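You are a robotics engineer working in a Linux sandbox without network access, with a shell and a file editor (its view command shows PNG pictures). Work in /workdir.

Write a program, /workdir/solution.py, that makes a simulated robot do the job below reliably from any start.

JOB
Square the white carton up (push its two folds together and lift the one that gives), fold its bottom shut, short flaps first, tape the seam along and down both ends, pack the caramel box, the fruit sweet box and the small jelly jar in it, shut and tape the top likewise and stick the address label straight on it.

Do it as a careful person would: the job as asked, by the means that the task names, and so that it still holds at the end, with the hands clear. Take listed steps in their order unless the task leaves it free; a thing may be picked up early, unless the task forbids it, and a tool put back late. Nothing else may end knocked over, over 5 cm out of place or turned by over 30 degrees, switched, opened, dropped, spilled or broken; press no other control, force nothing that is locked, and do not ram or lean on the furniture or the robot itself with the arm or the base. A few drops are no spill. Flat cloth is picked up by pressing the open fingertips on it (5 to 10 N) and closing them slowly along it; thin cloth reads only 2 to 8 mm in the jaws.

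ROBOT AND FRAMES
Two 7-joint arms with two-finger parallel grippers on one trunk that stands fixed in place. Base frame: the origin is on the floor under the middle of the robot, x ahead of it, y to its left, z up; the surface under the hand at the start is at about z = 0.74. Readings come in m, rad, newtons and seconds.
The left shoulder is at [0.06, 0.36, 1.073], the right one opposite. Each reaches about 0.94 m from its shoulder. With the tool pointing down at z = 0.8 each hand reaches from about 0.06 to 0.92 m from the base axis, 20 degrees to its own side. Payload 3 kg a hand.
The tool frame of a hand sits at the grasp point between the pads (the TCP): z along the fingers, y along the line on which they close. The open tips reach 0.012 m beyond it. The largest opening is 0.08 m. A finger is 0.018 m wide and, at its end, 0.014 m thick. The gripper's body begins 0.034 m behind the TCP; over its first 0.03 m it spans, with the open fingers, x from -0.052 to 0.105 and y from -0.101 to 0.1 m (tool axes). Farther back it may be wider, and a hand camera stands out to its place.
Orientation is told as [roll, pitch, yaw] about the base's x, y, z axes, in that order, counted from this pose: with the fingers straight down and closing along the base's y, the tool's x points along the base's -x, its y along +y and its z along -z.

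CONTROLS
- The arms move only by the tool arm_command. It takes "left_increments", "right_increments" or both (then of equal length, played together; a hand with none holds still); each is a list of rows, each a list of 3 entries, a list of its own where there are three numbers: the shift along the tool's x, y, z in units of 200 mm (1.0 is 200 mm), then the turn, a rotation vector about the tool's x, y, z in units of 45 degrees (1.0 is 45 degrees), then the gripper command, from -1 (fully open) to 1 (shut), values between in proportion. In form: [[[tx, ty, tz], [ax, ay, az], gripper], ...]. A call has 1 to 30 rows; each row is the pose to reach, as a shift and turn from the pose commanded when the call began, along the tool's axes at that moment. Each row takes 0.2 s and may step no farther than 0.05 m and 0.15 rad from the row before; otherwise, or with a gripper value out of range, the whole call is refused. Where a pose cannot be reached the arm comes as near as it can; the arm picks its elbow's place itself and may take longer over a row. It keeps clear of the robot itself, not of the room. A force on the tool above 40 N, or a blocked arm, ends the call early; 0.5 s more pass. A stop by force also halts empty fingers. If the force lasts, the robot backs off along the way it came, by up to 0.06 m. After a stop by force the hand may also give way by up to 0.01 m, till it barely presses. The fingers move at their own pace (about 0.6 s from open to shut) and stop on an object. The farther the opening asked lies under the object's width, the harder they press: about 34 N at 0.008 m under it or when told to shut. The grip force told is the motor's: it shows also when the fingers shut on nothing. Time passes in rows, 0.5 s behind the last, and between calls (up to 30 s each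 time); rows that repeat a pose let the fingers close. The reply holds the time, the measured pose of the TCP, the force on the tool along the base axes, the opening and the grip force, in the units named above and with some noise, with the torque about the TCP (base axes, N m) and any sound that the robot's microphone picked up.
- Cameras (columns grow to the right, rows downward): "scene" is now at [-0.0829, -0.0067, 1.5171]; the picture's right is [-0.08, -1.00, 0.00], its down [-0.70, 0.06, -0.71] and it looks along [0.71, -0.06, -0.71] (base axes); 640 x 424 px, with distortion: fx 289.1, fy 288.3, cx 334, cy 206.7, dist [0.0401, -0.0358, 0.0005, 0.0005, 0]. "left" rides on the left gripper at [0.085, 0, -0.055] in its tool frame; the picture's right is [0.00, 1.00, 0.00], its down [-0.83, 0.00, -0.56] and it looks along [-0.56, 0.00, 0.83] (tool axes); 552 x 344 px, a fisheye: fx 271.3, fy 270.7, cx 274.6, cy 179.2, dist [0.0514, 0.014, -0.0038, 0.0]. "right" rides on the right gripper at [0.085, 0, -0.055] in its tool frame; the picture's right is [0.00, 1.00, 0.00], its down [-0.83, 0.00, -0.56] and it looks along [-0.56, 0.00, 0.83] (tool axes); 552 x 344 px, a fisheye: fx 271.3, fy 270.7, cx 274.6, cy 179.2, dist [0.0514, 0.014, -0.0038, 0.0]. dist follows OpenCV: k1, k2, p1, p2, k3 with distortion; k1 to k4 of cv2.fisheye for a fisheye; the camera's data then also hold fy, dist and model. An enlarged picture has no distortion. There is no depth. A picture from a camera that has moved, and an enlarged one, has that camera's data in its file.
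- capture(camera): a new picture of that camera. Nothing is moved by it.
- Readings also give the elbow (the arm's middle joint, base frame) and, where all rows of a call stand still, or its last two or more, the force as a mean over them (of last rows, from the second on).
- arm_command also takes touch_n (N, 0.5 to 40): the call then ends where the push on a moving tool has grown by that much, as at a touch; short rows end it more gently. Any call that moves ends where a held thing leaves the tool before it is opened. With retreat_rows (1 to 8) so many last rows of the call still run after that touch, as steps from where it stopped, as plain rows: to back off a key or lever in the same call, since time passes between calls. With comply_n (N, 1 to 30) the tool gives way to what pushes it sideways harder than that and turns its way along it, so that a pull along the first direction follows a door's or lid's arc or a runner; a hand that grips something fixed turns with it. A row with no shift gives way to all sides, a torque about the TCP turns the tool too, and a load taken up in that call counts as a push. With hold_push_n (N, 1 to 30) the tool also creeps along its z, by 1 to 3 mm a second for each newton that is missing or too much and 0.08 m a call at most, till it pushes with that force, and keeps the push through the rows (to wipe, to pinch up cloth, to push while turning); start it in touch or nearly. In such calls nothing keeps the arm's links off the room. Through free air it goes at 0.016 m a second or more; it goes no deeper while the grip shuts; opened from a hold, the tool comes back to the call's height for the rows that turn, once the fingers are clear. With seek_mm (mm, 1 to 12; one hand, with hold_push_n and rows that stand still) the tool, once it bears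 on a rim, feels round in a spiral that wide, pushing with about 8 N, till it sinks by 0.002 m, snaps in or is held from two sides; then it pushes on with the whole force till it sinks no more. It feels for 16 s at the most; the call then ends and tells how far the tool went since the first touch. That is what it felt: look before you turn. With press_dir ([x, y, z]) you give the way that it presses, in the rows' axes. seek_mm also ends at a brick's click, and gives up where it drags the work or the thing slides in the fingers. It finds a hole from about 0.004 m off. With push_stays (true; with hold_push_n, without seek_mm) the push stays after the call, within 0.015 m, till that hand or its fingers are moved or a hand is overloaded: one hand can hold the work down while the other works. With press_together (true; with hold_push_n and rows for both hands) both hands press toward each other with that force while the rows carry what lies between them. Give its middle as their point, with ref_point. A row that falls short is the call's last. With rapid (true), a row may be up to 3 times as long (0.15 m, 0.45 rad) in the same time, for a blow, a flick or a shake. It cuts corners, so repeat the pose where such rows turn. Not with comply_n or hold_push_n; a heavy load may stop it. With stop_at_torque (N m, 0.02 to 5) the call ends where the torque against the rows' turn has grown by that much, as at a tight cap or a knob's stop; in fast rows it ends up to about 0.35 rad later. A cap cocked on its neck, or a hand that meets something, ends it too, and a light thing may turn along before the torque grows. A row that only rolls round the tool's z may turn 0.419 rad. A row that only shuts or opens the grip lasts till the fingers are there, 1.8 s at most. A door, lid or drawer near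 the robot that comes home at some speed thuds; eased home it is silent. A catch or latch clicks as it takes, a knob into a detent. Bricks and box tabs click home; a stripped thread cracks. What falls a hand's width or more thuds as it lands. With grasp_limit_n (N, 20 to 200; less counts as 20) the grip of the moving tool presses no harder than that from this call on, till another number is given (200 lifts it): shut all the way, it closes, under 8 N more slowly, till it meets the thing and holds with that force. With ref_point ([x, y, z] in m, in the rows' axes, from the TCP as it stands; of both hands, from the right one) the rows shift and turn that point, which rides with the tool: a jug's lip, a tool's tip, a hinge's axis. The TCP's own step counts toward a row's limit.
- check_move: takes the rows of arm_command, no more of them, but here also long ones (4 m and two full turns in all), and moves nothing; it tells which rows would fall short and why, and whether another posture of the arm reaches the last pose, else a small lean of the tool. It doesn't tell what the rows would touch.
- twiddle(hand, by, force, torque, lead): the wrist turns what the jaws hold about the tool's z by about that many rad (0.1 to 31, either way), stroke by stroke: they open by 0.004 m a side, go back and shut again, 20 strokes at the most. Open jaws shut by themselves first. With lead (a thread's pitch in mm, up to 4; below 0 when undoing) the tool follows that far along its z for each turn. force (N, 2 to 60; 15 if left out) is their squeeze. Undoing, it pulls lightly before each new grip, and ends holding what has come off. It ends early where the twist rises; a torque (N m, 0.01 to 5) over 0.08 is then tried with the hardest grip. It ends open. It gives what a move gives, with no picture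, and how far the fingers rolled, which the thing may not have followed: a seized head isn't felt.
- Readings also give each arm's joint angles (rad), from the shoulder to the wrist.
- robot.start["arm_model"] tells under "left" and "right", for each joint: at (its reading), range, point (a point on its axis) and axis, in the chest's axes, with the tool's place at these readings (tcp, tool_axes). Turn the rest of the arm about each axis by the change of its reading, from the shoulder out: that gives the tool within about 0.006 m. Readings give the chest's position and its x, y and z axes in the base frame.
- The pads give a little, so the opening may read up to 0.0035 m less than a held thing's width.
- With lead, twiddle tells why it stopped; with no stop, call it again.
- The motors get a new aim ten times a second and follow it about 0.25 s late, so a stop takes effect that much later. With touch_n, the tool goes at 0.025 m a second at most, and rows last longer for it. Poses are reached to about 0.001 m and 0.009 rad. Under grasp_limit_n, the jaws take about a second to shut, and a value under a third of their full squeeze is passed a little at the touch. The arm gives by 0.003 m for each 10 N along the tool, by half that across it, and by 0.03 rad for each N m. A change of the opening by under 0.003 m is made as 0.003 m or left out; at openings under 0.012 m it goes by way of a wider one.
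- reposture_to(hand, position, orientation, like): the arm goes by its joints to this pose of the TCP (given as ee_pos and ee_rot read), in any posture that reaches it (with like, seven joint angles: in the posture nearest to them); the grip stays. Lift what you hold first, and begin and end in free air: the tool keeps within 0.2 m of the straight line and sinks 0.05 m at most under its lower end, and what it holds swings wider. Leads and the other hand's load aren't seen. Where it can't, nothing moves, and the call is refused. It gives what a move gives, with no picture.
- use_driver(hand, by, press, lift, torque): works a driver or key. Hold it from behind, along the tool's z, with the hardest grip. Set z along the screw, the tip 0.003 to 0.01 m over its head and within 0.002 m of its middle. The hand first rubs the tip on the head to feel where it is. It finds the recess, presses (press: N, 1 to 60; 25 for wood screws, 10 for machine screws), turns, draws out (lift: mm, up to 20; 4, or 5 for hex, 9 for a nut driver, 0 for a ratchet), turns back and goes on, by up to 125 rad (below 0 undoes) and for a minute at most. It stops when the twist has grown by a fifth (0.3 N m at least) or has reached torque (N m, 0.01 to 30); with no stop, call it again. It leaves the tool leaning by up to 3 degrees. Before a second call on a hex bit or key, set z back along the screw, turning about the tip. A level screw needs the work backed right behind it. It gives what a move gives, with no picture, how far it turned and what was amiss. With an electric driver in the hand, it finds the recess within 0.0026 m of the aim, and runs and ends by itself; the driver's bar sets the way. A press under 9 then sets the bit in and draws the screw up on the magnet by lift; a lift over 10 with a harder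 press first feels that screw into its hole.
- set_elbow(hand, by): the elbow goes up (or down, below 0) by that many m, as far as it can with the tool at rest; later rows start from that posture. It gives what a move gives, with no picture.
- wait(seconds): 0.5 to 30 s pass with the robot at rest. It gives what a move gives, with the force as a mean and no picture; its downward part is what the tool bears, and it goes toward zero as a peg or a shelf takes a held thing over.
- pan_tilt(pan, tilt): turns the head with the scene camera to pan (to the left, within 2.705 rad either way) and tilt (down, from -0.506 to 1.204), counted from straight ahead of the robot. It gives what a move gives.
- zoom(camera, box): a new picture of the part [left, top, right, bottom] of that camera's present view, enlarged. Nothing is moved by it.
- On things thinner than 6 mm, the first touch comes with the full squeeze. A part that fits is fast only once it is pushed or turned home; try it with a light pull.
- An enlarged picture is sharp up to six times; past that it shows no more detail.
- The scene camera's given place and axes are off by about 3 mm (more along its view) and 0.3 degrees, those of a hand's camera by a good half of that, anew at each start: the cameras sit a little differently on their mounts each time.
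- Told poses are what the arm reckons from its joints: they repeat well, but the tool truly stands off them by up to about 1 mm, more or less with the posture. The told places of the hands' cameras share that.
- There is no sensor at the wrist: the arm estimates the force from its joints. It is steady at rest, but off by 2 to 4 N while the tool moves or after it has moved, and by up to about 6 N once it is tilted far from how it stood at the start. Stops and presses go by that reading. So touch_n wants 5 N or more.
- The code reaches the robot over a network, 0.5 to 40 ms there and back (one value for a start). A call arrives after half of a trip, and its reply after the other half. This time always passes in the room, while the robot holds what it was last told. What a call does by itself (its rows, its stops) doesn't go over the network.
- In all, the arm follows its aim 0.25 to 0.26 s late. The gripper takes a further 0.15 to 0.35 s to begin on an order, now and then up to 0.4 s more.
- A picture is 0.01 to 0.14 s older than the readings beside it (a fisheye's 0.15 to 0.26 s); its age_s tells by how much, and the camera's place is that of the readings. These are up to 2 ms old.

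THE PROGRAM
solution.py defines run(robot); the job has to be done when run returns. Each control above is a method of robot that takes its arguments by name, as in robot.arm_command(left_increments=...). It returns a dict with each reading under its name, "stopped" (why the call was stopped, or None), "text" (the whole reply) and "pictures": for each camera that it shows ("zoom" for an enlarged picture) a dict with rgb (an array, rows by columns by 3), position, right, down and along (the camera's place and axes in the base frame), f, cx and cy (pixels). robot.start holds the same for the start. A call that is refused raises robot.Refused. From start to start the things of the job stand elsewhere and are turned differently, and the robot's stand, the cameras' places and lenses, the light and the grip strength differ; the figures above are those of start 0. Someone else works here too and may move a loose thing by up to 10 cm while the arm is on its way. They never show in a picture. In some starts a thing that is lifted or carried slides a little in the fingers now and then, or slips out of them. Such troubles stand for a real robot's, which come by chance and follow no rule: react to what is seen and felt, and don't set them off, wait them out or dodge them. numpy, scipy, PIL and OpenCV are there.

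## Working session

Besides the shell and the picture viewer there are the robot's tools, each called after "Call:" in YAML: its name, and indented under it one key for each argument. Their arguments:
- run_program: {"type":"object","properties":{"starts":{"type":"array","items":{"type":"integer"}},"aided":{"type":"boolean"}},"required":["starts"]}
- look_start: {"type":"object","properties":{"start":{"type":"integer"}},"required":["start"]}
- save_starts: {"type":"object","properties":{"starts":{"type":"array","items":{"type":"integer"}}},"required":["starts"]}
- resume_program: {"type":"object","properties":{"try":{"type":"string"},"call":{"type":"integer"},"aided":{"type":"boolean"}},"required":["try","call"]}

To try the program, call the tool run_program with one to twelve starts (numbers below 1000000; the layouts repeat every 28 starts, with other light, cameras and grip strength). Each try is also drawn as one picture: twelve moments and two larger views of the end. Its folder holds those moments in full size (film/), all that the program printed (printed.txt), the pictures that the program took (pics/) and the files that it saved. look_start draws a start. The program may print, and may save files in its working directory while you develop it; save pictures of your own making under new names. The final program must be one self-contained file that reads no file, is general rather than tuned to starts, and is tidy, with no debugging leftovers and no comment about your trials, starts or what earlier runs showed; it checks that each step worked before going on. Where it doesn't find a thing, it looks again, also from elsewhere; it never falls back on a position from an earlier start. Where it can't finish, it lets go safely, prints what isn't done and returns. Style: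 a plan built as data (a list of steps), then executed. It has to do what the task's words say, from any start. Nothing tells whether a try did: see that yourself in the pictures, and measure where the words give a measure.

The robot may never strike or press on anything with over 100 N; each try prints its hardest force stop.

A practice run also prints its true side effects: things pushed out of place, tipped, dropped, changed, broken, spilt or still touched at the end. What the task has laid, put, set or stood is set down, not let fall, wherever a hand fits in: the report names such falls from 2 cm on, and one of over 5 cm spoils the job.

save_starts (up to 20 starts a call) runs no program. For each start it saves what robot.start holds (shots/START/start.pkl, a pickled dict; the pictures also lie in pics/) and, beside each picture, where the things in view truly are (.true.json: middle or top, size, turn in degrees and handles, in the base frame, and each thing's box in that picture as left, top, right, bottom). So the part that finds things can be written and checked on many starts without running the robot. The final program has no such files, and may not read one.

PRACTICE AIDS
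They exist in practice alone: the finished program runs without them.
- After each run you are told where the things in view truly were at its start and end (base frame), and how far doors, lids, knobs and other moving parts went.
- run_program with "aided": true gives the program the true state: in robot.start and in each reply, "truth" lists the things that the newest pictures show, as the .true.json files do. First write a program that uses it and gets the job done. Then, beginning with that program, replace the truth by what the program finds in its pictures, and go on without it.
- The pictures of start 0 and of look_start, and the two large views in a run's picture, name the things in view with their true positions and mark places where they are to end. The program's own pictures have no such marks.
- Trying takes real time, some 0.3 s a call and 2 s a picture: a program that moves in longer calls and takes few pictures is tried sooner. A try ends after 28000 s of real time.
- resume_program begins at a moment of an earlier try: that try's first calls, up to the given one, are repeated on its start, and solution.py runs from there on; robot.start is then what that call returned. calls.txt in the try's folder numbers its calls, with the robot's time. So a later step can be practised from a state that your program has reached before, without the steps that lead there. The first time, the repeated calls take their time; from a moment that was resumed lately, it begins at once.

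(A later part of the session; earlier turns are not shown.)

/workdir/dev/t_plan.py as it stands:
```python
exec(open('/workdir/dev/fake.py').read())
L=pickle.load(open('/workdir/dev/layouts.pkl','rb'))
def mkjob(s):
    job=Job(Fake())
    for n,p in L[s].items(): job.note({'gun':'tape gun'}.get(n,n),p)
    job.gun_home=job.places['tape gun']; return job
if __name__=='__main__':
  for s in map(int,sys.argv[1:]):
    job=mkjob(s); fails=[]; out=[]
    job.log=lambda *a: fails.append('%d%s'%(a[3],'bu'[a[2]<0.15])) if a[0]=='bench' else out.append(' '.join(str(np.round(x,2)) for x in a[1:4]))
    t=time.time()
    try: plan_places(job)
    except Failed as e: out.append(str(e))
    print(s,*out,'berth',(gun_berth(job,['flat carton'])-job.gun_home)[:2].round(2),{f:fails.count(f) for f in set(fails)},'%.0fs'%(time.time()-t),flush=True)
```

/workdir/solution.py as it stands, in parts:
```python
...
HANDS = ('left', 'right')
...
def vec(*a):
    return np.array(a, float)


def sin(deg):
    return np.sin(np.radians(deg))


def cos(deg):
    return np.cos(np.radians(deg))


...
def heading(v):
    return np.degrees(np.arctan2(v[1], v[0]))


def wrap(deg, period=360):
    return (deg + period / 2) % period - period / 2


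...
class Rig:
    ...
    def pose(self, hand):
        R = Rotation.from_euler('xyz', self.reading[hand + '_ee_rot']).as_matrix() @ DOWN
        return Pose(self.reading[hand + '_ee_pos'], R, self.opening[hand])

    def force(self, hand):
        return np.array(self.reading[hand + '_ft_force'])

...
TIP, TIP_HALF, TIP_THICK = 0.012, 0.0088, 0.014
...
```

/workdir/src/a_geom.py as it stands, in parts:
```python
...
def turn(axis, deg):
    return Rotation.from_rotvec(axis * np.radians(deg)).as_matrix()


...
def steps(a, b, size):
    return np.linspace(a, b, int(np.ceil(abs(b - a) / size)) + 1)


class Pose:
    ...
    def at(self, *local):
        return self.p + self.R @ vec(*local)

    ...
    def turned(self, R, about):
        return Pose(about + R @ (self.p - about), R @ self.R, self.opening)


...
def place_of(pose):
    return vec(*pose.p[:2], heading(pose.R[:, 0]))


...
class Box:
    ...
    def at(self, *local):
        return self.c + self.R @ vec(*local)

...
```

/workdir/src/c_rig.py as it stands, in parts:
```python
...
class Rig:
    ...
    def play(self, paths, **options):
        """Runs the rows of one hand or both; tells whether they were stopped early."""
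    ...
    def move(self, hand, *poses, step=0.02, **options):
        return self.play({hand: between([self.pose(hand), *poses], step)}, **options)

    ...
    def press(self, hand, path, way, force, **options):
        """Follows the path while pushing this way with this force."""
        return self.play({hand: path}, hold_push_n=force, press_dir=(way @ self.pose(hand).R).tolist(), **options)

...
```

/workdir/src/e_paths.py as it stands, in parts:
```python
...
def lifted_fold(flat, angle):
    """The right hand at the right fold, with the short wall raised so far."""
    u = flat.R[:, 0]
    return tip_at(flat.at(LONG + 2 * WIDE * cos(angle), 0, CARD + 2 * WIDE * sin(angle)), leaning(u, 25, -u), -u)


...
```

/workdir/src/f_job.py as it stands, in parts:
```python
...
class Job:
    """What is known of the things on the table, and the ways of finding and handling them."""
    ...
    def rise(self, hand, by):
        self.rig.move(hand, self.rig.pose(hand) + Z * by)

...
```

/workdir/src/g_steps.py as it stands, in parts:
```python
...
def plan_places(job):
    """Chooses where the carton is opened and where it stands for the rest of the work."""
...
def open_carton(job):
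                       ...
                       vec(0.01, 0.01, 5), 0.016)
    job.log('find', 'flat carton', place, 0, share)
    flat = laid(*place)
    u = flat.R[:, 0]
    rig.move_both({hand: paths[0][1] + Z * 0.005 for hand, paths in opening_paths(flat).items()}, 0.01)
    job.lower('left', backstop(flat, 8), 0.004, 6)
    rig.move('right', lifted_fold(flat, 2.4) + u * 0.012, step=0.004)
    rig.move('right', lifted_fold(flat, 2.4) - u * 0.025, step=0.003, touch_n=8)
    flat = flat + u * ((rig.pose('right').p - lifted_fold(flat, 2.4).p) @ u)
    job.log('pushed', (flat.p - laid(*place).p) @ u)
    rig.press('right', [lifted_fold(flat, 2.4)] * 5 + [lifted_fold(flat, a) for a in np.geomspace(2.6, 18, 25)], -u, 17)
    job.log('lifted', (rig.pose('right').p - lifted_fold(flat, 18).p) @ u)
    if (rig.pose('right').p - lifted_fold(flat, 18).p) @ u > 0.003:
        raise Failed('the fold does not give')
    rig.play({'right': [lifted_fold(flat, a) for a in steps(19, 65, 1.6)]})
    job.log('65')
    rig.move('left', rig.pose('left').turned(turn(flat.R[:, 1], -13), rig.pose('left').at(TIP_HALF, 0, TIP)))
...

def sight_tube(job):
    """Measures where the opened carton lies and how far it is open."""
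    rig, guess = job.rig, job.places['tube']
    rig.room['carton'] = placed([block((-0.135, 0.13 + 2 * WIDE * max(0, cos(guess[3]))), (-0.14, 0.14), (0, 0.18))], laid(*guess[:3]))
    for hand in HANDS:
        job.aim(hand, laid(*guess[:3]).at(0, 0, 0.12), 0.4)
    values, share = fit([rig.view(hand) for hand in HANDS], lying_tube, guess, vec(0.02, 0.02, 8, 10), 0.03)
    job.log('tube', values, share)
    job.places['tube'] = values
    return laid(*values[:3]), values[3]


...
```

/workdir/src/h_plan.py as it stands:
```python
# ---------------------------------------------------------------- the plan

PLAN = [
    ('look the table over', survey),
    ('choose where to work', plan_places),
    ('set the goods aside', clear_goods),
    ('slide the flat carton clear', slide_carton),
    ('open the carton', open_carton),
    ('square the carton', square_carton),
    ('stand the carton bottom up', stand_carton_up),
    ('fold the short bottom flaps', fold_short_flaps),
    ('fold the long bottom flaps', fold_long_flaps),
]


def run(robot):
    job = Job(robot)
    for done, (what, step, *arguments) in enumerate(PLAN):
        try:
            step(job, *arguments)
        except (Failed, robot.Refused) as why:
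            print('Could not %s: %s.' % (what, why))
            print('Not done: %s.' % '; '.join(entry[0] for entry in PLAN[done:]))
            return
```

```bash
cd /workdir && cat > dev/dbg.py <<'E'
# ---- dev helpers
import time as _time, os as _os, pickle as _pk, base64 as _b64, traceback as _tb, zlib as _zl
np.set_printoptions(suppress=True, linewidth=250, precision=4)
def truth(rep): return {t['name']: t for t in rep.get('truth', [])}
def ang(T):
    return ' '.join('%s=%.0f' % (''.join(w[0] for w in t['name'].split()[2:4]), t['now']) for t in sorted(T.values(), key=lambda t: t['name'].split()[::-1]) if 'now' in t and 'flap' in t['name'] and abs(t['now']) > 1.5)
def ctrue(T):
    th = 90.0
    for n, f in (('left wall', 0), ('right wall', 0), ('back wall', 1)):
        if 'white carton ' + n in T: th = T['white carton ' + n]['now']; th = 180 - th if f else th
    e = vec(cos(th), 0, sin(th)); nr = vec(sin(th), 0, -cos(th))
    mid = {'front': -e * 0.085 - Z * 0.00175, 'back': e * 0.085 + Z * 0.00175, 'right': X * 0.12 + nr * 0.00175, 'left': -X * 0.12 - nr * 0.00175}
    M, P = [], []
    for n, t in T.items():
        wd = n.split()
        if n == 'white carton': M.append(mid['front']); P.append(t['centre'])
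        elif wd[-1] == 'wall':
            M.append(mid[wd[2]]); P.append(t['centre'])
            M.append({'right': X * 0.12 - e * 0.085, 'back': X * 0.12 + e * 0.085, 'left': -X * 0.12 + e * 0.085}[wd[2]]); P.append(t['pivot'])
        elif wd[-1] == 'flap':
            M.append(mid[wd[2]] + Y * (0.0495 if wd[2] in ('left', 'right') else 0.053) * (1 if wd[3] == 'top' else -1)); P.append(t['pivot'])
    if len(M) < 4: return None
    M, P = np.array(M), np.array(P)
    R = Rotation.align_vectors(P - P.mean(0), M - M.mean(0))[0].as_matrix()
    return P.mean(0) - R @ M.mean(0), R, th
_NAMES = {'tape gun': 'red tape gun', 'label': 'address label', 'jelly jar': 'small jelly jar'}
def true_place(T, n):
    if n in ('flat carton', 'tube'):
        c = ctrue(T)
        return None if c is None else vec(*(c[0] - c[1] @ vec(cos(c[2]), 0, sin(c[2])) * 0.085)[:2], heading(c[1][:, 0]))
    if n == 'sight':
        c = ctrue(T); return None if c is None else vec(*c[0][:2], heading(c[1][:, 0]))
    t = T.get(_NAMES.get(n, n))
    return None if t is None or n == 'leaflet' else vec(*t['centre'][:2], t['yaw'] + (90 if n == 'label' else 0))
def perr(x, t, n=''):
    return '' if t is None else 'ERR %.0f,%.0f/%.1f' % (*(1000 * (x[:2] - t[:2])), 0 if 'jar' in n else wrap(x[2] - t[2], 180))
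class Spy:
    def __init__(s, r, n=0): s.r = r; s.start = r.start; s.Refused = r.Refused; s.T = truth(r.start); s.now = dict(s.T); s.n = n; s.pics = []; s.last = r.start; s.tag = ''
    def __getattr__(s, n):
        def f(**kw):
            try: rep = getattr(s.r, n)(**kw)
            except s.r.Refused as e: print('  REFUSED', n, str(e)[:200]); raise
            s.n += 1
            if truth(rep): s.now = truth(rep)
            s.T.update(s.now)
            if 'time' in rep and 'left_joint angles' in rep: s.last = rep
            if n in ('capture', 'zoom'):
                p = dict(list(rep['pictures'].values())[0]); p['rgb'] = cv2.imencode('.jpg', np.asarray(p['rgb'])[..., ::-1], [1, 97, 7, 0x111111])[1]
                s.pics.append(dict(pic=p, cam=kw['camera'], n=s.n, tag=s.tag, T=dict(s.T), q=[s.last[h + '_joint angles'] for h in HANDS], op=[s.last[h + '_grip_width'] for h in HANDS], rep={k: v for k, v in s.last.items() if 'ee_' in k}))
            if rep.get('stopped') and 'as much as was asked' not in rep['stopped']: print('  STOP #%d' % s.n, rep['stopped'][:160])
            if rep.get('sound'): print('  SOUND #%d' % s.n, rep['sound'])
            if n == 'reposture_to':
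                d = np.abs(np.array(rep[kw['hand'] + '_joint angles']) - kw['like']).max()
                if d > 0.25: print('  reposture off by %.2f' % d)
            return rep
        return f
def _freeze(o):
    if isinstance(o, (Box, Pose, Carton)): return ('@', type(o).__name__, _freeze({k: v for k, v in o.__dict__.items() if k != 'at'}))
    if isinstance(o, dict): return {k: _freeze(v) for k, v in o.items()}
    if isinstance(o, (list, tuple)): return type(o)(_freeze(v) for v in o)
    return o
def _thaw(o):
    if isinstance(o, tuple) and len(o) == 3 and isinstance(o[0], str) and o[0] == '@':
        x = object.__new__(globals()[o[1]]); x.__dict__.update(_thaw(o[2]))
        if o[1] == 'Carton': x.at = x.pose.at
        return x
    if isinstance(o, dict): return {k: _thaw(v) for k, v in o.items()}
    if isinstance(o, (list, tuple)): return type(o)(_thaw(v) for v in o)
    return o
def _log(job, tag, *a):
    rig = job.rig; spy = rig.robot; T = spy.now
    if tag == 'find': print('  find %s %s %.2f %.2f' % (a[0], np.round(a[1], 3), a[2], a[3]), perr(a[1], true_place(spy.T, a[0]), a[0])); return
    if tag == 'bench': return
    c = ctrue(T); C = job.carton.pose.R if job.carton else np.eye(3)
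    out = [' #%d' % spy.n, tag, *[np.round(x, 4) if isinstance(x, (float, np.ndarray)) else x for x in a]]
    if tag in ('sight', 'tube'): out = out[:2] + [a[0][:2].round(3), a[0][2:].round(1), '%.2f' % a[1], perr(a[0], true_place(T, tag))]
    else: out += ['F', (rig.force('left') @ C).round(0), (rig.force('right') @ C).round(0)]
    if c is not None: out += [ang(T), 'th=%.1f c=%s yaw=%.1f tilt=%.1f' % (c[2], c[0].round(3), heading(c[1][:, 0]), np.degrees(np.arccos(min(1, np.abs(c[1][2]).max()))))]
    print(' '.join(' '.join(map(str, out)).split()))
Job.log = _log
def run(robot):
    state = _thaw(_pk.loads(_zl.decompress(_b64.b64decode(_STATE)))) if _STATE else None
    spy = Spy(robot, state['n'] if state else 0); job = Job(spy); first = 0
    if state:
        job.__dict__.update(state['job']); job.rig.__dict__.update(state['rig']); first = [p[0] for p in PLAN].index(state['next']) if state['next'] else state['i']
    t0 = _time.time()
    try:
        for i in range(first, min(len(PLAN), _LAST + 1)):
            what, step, *args = PLAN[i]; spy.tag = what
            print('== %d %s #%d t=%.0f real %.0f' % (i, what, spy.n, job.rig.reading['time'], _time.time() - t0))
            (globals().get('attempt') or (lambda job, step, args: step(job, *args)))(job, step, args)
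            st = dict(n=spy.n, t=spy.last['time'], i=i + 1, next=PLAN[i + 1][0] if i + 1 < len(PLAN) else None, job={k: v for k, v in job.__dict__.items() if k != 'rig'}, rig={k: job.rig.__dict__[k] for k in ('room', 'load', 'opening')})
            _pk.dump(_freeze(st), open('state%d.pkl' % (i + 1), 'wb'))
        if 'extra' in globals(): extra(job)
        print('END #%d real %.0f' % (spy.n, _time.time() - t0))
    except Failed as e: print('FAILED #%d' % spy.n, e, [f.name for f in _tb.extract_tb(e.__traceback__)][2:])
    except Exception: print(_tb.format_exc()[-900:])
    _pk.dump(spy.pics, open('pics.pkl', 'wb'))
E
cat > dev/mk.sh <<'E'
#!/bin/bash
# mk.sh LAST [run-prefix step [extra file]] : dev build; resumes before that step of that run
cd /workdir; { cat src/[a-y]*.py dev/dbg.py; echo "_LAST = ${1:-99}"; } > solution.py
if [ -n "$2" ] && [ "$2" != - ]; then python3 - $2 $3 <<'P'
import sys,glob,pickle,base64,zlib
d=glob.glob('runs/%s*'%sys.argv[1])[0]; b=open('%s/state%s.pkl'%(d,sys.argv[2]),'rb').read(); st=pickle.loads(b)
open('solution.py','a').write('_STATE = %r\n'%base64.b64encode(zlib.compress(b)).decode())
print('resume',d[5:],st['n'],'t',st['t'],[l for l in open(d+'/calls.txt').read().split('\n') if l.startswith('%d '%st['n'])])
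P
else echo "_STATE = None" >> solution.py; fi
[ -n "$4" ] && cat $4 >> solution.py; python3 -m py_compile solution.py
E
dev/mk.sh 8
```

```text
(no output)
```

Call:
run_program:
  starts: [0]
  aided: true

```text
start 0: the program ran to its end; ended at 210 s after 99 calls; force stops 1, the hardest at 43 N; side effects: none; picture: runs/041_start0/film.png
truly, at the start (base frame, m): white carton middle [0.647, 0.03, 0.742], turned -77.0 degrees; caramel box middle [0.574, 0.294, 0.757], turned -132.0 degrees; white carton inside top [0.601, 0.019, 0.828], turned -77.0 degrees; fruit sweet box middle [0.681, 0.316, 0.755], turned -108.0 degrees; small jelly jar middle [0.833, 0.338, 0.769], turned -159.0 degrees; address label middle [0.706, -0.485, 0.815], turned -97.0 degrees; white carton back bottom flap middle [0.59, -0.157, 0.752], turned to 0.0 degrees (shut 90.0, open 0.0); white carton back wall middle [0.684, -0.136, 0.752], turned to 178.0 degrees (shut 90.0, open 0.0); red tape gun middle [0.697, -0.328, 0.769], turned 4.0 degrees; white carton back top flap middle [0.778, -0.115, 0.752], turned to 0.0 degrees (shut 90.0, open 0.0); white carton front bottom flap middle [0.553, 0.009, 0.742], turned to 0.0 degrees (shut 90.0, open 0.0); white carton left bottom flap middle [0.549, 0.044, 0.749], turned to 0.0 degrees (shut 90.0, open 0.0); white carton left wall middle [0.639, 0.064, 0.749], turned to 2.0 degrees (shut 90.0, open 0.0); white carton front top flap middle [0.741, 0.051, 0.742], turned to 0.0 degrees (shut 90.0, open 0.0); white carton left top flap middle [0.729, 0.084, 0.749], turned to 0.0 degrees (shut 90.0, open 0.0); label feeder middle [0.732, -0.488, 0.777], turned -97.0 degrees
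truly, at the end (base frame, m): white carton middle [0.656, 0.24, 0.742], turned -88.0 degrees; caramel box middle [0.586, 0.481, 0.757], turned -180.0 degrees; white carton inside top [0.609, 0.239, 0.828], turned -88.0 degrees; fruit sweet box middle [0.733, 0.558, 0.755], turned -134.0 degrees; small jelly jar middle [0.785, 0.434, 0.769], turned -159.0 degrees; address label middle [0.706, -0.485, 0.815], turned -97.0 degrees; white carton back wall middle [0.661, 0.094, 0.831], turned to 149.7 degrees (shut 90.0, open 0.0); white carton back bottom flap middle [0.565, 0.09, 0.831], turned to 0.0 degrees (shut 90.0, open 0.0); white carton back top flap middle [0.758, 0.097, 0.831], turned to 0.0 degrees (shut 90.0, open 0.0); white carton right bottom flap middle [0.571, 0.043, 0.785], turned to 0.0 degrees (shut 90.0, open 0.0); white carton left wall middle [0.654, 0.288, 0.788], turned to 30.3 degrees (shut 90.0, open 0.0); white carton front bottom flap middle [0.56, 0.237, 0.742], turned to 0.0 degrees (shut 90.0, open 0.0); white carton front top flap middle [0.752, 0.244, 0.742], turned to 0.2 degrees (shut 90.0, open 0.0); white carton left bottom flap middle [0.562, 0.285, 0.788], turned to 0.0 degrees (shut 90.0, open 0.0); white carton left top flap middle [0.747, 0.291, 0.788], turned to 0.0 degrees (shut 90.0, open 0.0); leaflet middle [1.045, 0.026, 0.873], turned -79.0 degrees
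truly, parts that move: white carton back bottom flap turns from 90 (shut) to 0 (open) degrees: 0 at the start, 0 to 0 on the way, 0 at the end; white carton back wall turns from 90 (shut) to 0 (open) degrees: 178 at the start, 57.2 to 178 on the way, 149.7 at the end; white carton back top flap turns from 90 (shut) to 0 (open) degrees: 0 at the start, 0 to 0 on the way, 0 at the end; white carton front bottom flap turns from 90 (shut) to 0 (open) degrees: 0 at the start, 0 to 0 on the way, 0 at the end; white carton left bottom flap turns from 90 (shut) to 0 (open) degrees: 0 at the start, 0 to 0 on the way, 0 at the end; white carton left wall turns from 90 (shut) to 0 (open) degrees: 2 at the start, 2 to 122.8 on the way, 30.3 at the end; white carton front top flap turns from 90 (shut) to 0 (open) degrees: 0 at the start, 0 to 0.2 on the way, 0.2 at the end; white carton left top flap turns from 90 (shut) to 0 (open) degrees: 0 at the start, 0 to 0 on the way, 0 at the end
-0.1
#35 spots fruit sweet box 12 [array([ 0.7074, 0.5558, -44.4936])] F [-0. -1. -1.] [ 2. -1. -1.] th=2.0 c=[ 0.666 -0.053 0.747] yaw=-77.0 tilt=0.3
  find fruit sweet box [ 0.682  0.313 71.4  ] 1.00 1.00 ERR 1,-3/-0.6
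== 3 slide the flat carton clear #48 t=111 real 149
  find flat carton [  0.642   0.026 -77.38 ] 0.70 0.74 ERR -4,-3/-0.2
  find flat carton [  0.637   0.124 -75.632] 0.68 0.74 ERR -5,-3/-0.1
  find flat carton [  0.64    0.141 -73.785] 0.71 0.59 ERR -3,-4/1.0
== 4 open the carton #67 t=142 real 183
  find flat carton [  0.639   0.146 -75.065] 0.00 0.46 ERR -4,1/-0.3
#78 pushed -0.0137 F [-2. 0. -0.] [ 3. -1. -0.] th=2.0 c=[0.661 0.079 0.747] yaw=-75.0 tilt=0.1
#79 lifted -0.0084 F [-6. 15. 0.] [ 5. -12. -2.] th=18.4 c=[0.659 0.09 0.771] yaw=-74.8 tilt=0.1
#80 65 F [-7. 14. 5.] [ 5. -12. 3.] th=65.7 c=[0.649 0.127 0.821] yaw=-74.9 tilt=0.1
#82 104 F [-5. 17. -4.] [ 8. -17. 0.] th=122.8 c=[0.644 0.151 0.83 ] yaw=-75.0 tilt=1.2
  STOP #83 stopped in row 22 (right hand): the force on the tool passed its limit at 43 N (the readings are from after the stop); the commanded pose is now the measured on
#83 60 F [-1. 1. -1.] [ 2. -1. -2.] th=58.0 c=[0.664 0.08 0.816] yaw=-74.5 tilt=0.0
== 5 square the carton #84 t=185 real 237
#92 tube [0.648 0.12 ] [-75.2 69.8] 0.55 ERR -4,-3/-0.7 th=53.2 c=[0.666 0.075 0.812] yaw=-74.5 tilt=0.1
#97 on F [-2. 0. -1.] [ 2. 0. -0.] th=53.2 c=[0.666 0.075 0.812] yaw=-74.5 tilt=0.1
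#98 114 F [-2. 0. -1.] [3. 0. 0.] th=30.3 c=[0.659 0.167 0.787] yaw=-87.9 tilt=0.1
  REFUSED arm_command row 1 steps farther than a row can; nothing moved
 or (lambda job, step, args: step(job, *args)))(job, step, args)
                                                          ~~~~^^^^^^^^^^^^
  File "solution.py", line 1288, in square_carton
    rig.play({'right': [on_tube(flat, a, toward) for a in steps(116, 134, 1)]}, touch_n=12)
    ~~~~~~~~^^^^^^^^^^^^^^^^^^^^^^^^^^^^^^^^^^^^^^^^^^^^^^^^^^^^^^^^^^^^^^^^^^^^^^^^^^^^^^^
  File "solution.py", line 295, in play
    self.reading = self.robot.arm_command(**rows, **options)
                   ~~~~~~~~~~~~~~~~~~~~~~^^^^^^^^^^^^^^^^^^^
  File "solution.py", line 1405, in f
    try: rep = getattr(s.r, n)(**kw)
               ~~~~~~~~~~~~~~~^^^^^^
           ~~~~~~~~~~~~^^
Refused: row 1 steps farther than a row can; nothing moved
```

```bash
cd /workdir && head -22 runs/041_start0/printed.txt | cut -c1-120; grep -n "STOP" runs/041_start0/printed.txt | cut -c1-50; tail -2 runs/041_start0/calls.txt; ls runs/041_start0; wc -l solution.py
```

```text
== 0 look the table over #1 t=1 real 0
  find table [ 0.863 -0.034  0.506] 0.79 0.81 
  find leaflet [ 0.961  0.004 11.187] 1.00 0.94 
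  find flat carton [  0.651   0.03  -77.005] 0.99 0.98 ERR 5,0/0.2
  find tape gun [ 0.702 -0.327  4.377] 0.80 0.68 ERR 5,1/0.4
  find label [ 0.712 -0.487 -6.929] 0.98 1.00 ERR 6,-2/0.1
  find fruit sweet box [ 0.686  0.317 71.643] 0.94 1.00 ERR 5,1/-0.4
  find caramel box [ 0.581  0.297 48.368] 0.67 0.88 ERR 7,3/0.4
  find jelly jar [ 0.837  0.339 -0.   ] 1.00 1.00 ERR 4,1/0.0
== 1 choose where to work #7 t=7 real 12
#7 places [ 0.5888 0.0528 -52. ] 6.3111 [ 0.638 0.1462 -73.4936] [ 0.6512 0.0299 -77.0053] F [-2. 0. -1.] [ 2. -1. -0.]
== 2 set the goods aside #7 t=7 real 44
#7 spots jelly jar 12 [array([0.7835, 0.4338, 0.5064])] F [-2. 0. -1.] [ 2. -1. -0.]
  find jelly jar [0.831 0.337 0.   ] 1.00 1.00 ERR -2,-1/0.0
#22 spots caramel box 12 [array([0.583 , 0.4811, 0.5064])] F [-2. 0. -2.] [ 4. 1. -1.] th=2.0 c=[ 0.666 -0.053 0.747] ya
  find caramel box [ 0.574  0.292 47.882] 0.98 1.00 ERR -0,-2/-0.1
#35 spots fruit sweet box 12 [array([ 0.7074, 0.5558, -44.4936])] F [-0. -1. -1.] [ 2. -1. -1.] th=2.0 c=[ 0.666 -0.053 
  find fruit sweet box [ 0.682  0.313 71.4  ] 1.00 1.00 ERR 1,-3/-0.6
== 3 slide the flat carton clear #48 t=111 real 149
  find flat carton [  0.642   0.026 -77.38 ] 0.70 0.74 ERR -4,-3/-0.2
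  find flat carton [  0.637   0.124 -75.632] 0.68 0.74 ERR -5,-3/-0.1
  find flat carton [  0.64    0.141 -73.785] 0.71 0.59 ERR -3,-4/1.0
29:  STOP #83 stopped in row 22 (right hand): the 
97 204.2 s arm_command
98 210.1 s arm_command
calls.txt
film
film.png
pics
pics.pkl
printed.txt
solution.py
state1.pkl
state2.pkl
state3.pkl
state4.pkl
state5.pkl
1464 solution.py
```

View /workdir/runs/041_start0/film.png

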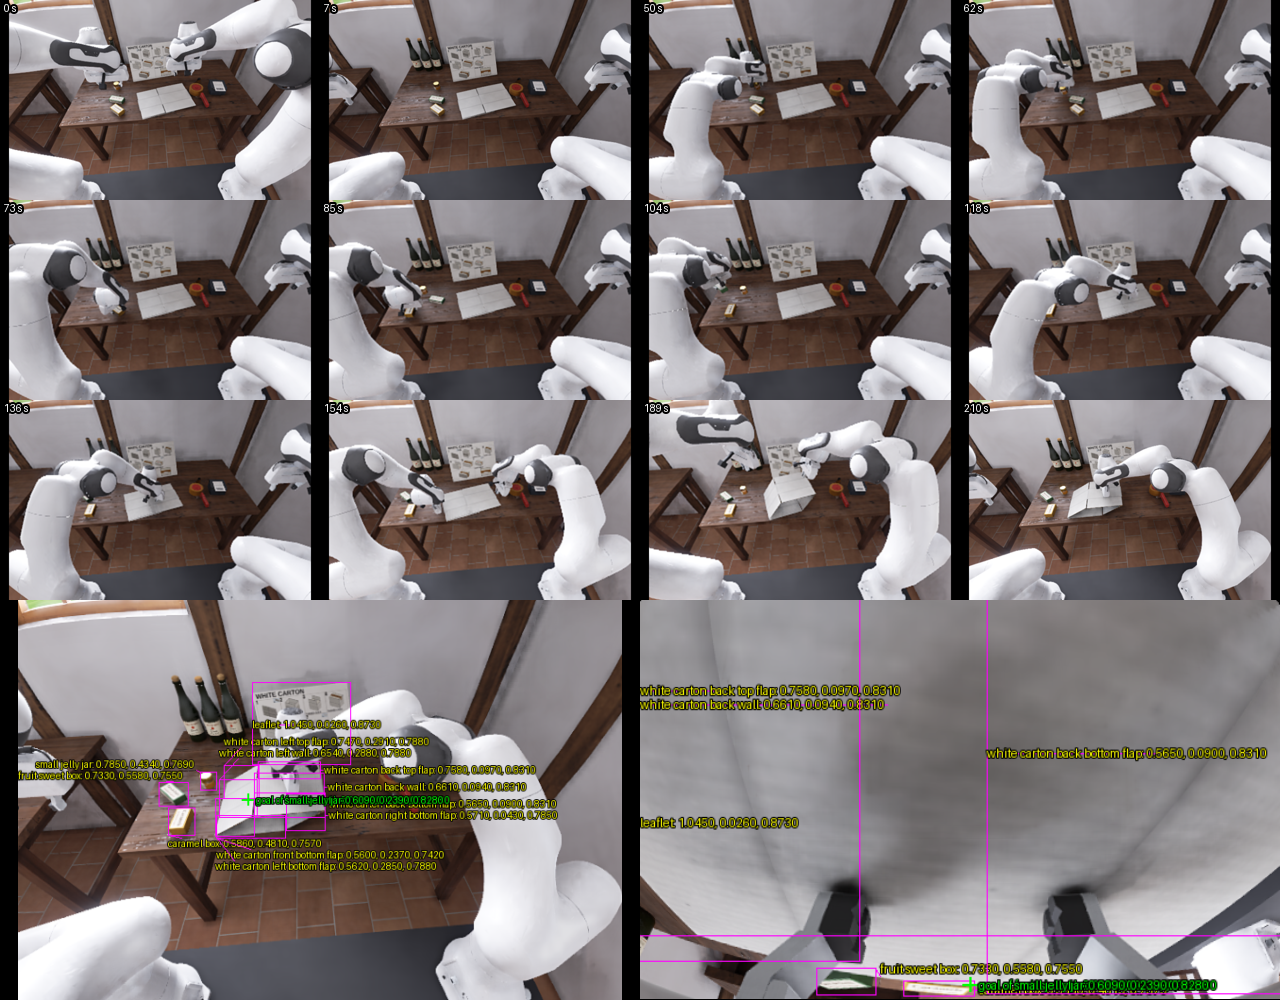

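```bash
cd /workdir && python3 - <<'E'
s=open('src/g_steps.py').read()
a=s.index("    flat = flat + u * ((rig.pose('right').p - lifted_fold(flat, 2.4).p) @ u)"); b=s.index("def sight_tube")
s=s[:a]+'''    flat = flat + u * ((rig.pose('left').p - flat.p) @ u + 0.131)

    def arc(first, last, size=1.6):
        return [lifted_fold(flat, angle) for angle in steps(first, last, size)]

    def log(a):
        job.log('arc', a, (rig.pose('right').p - lifted_fold(flat, a).p) @ flat.R)

    log(2.4)
    rig.press('right', arc(2.4, 2.4) * 5 + [lifted_fold(flat, a) for a in np.geomspace(2.6, 18, 25)], -u, 17)
    log(18)
    rig.play({'right': arc(19, 45)})
    log(45)
    rig.move('left', rig.pose('left').turned(turn(flat.R[:, 1], -17), rig.pose('left').at(TIP_HALF, 0, TIP)) + Z * 0.001)
    rig.play({'right': arc(46, 75)})
    log(75)
    rig.press('right', arc(75, 84, 0.6), -Z, 8)
    log(84)
    rig.move('left', rig.pose('left') - u * 0.02 + Z * 0.03, rig.pose('left') - u * 0.05 + Z * 0.1, rig.pose('left') - u * 0.2 + Z * 0.15)
    log(84)
    sunk = Z * (rig.pose('right').p - lifted_fold(flat, 84).p)[2]
    rig.press('right', [pose + sunk for pose in arc(84, 114)], -Z, 8)
    log(114)
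    sunk = Z * (rig.pose('right').p - lifted_fold(flat, 114).p)[2]
    rig.play({'right': [pose + sunk for pose in arc(115, 134, 1)]}, touch_n=12)
    log(134)
    rig.play({'right': [pose + sunk + Z * 0.00025 * i for i, pose in enumerate(arc(134, 88, 1.2))]})
    log(88)
    job.rise('right', 0.03)
    job.places['tube'] = vec(*place_of(flat), 92)
    del rig.room['flat carton']


'''+s[b:]
open('src/g_steps.py','w').write(s)
E
dev/mk.sh 8 041 4
```

```text
resume 041_start0 67 t 141.8 ['67 141.8 s capture']
```

```bash
cd /workdir; ls; ls src dev; wc -l src/*; cat dev/mk.sh
```

```text
__pycache__
dev
pics
runs
shots
solution.py
src
start0
view
dev:
base.py
chk.py
dbg.py
e1.py
e_long.py
e_short.py
e_short2.py
fake.py
g0.py
kin.py
l0.py
last.sh
lay.py
lay2.py
layouts.pkl
mk.sh
mont.py
off.py
offl.py
src_old
summ.py
t_feas.py
t_lay.py
t_plan.py
t_see.py
v.sh

src:
a_geom.py
b_arm.py
c_rig.py
d_view.py
d_wthings.py
e_paths.py
f_job.py
g_steps.py
h_plan.py
  126 src/a_geom.py
  118 src/b_arm.py
  212 src/c_rig.py
  221 src/d_view.py
   94 src/d_wthings.py
  150 src/e_paths.py
  172 src/f_job.py
  262 src/g_steps.py
   24 src/h_plan.py
 1379 total
#!/bin/bash
# mk.sh LAST [run-prefix step [extra file]] : dev build; resumes before that step of that run
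cd /workdir; { cat src/[a-y]*.py dev/dbg.py; echo "_LAST = ${1:-99}"; } > solution.py
if [ -n "$2" ] && [ "$2" != - ]; then python3 - $2 $3 <<'P'
import sys,glob,pickle,base64,zlib
d=glob.glob('runs/%s*'%sys.argv[1])[0]; b=open('%s/state%s.pkl'%(d,sys.argv[2]),'rb').read(); st=pickle.loads(b)
open('solution.py','a').write('_STATE = %r\n'%base64.b64encode(zlib.compress(b)).decode())
print('resume',d[5:],st['n'],'t',st['t'],[l for l in open(d+'/calls.txt').read().split('\n') if l.startswith('%d '%st['n'])])
P
else echo "_STATE = None" >> solution.py; fi
[ -n "$4" ] && cat $4 >> solution.py; python3 -m py_compile solution.py
```

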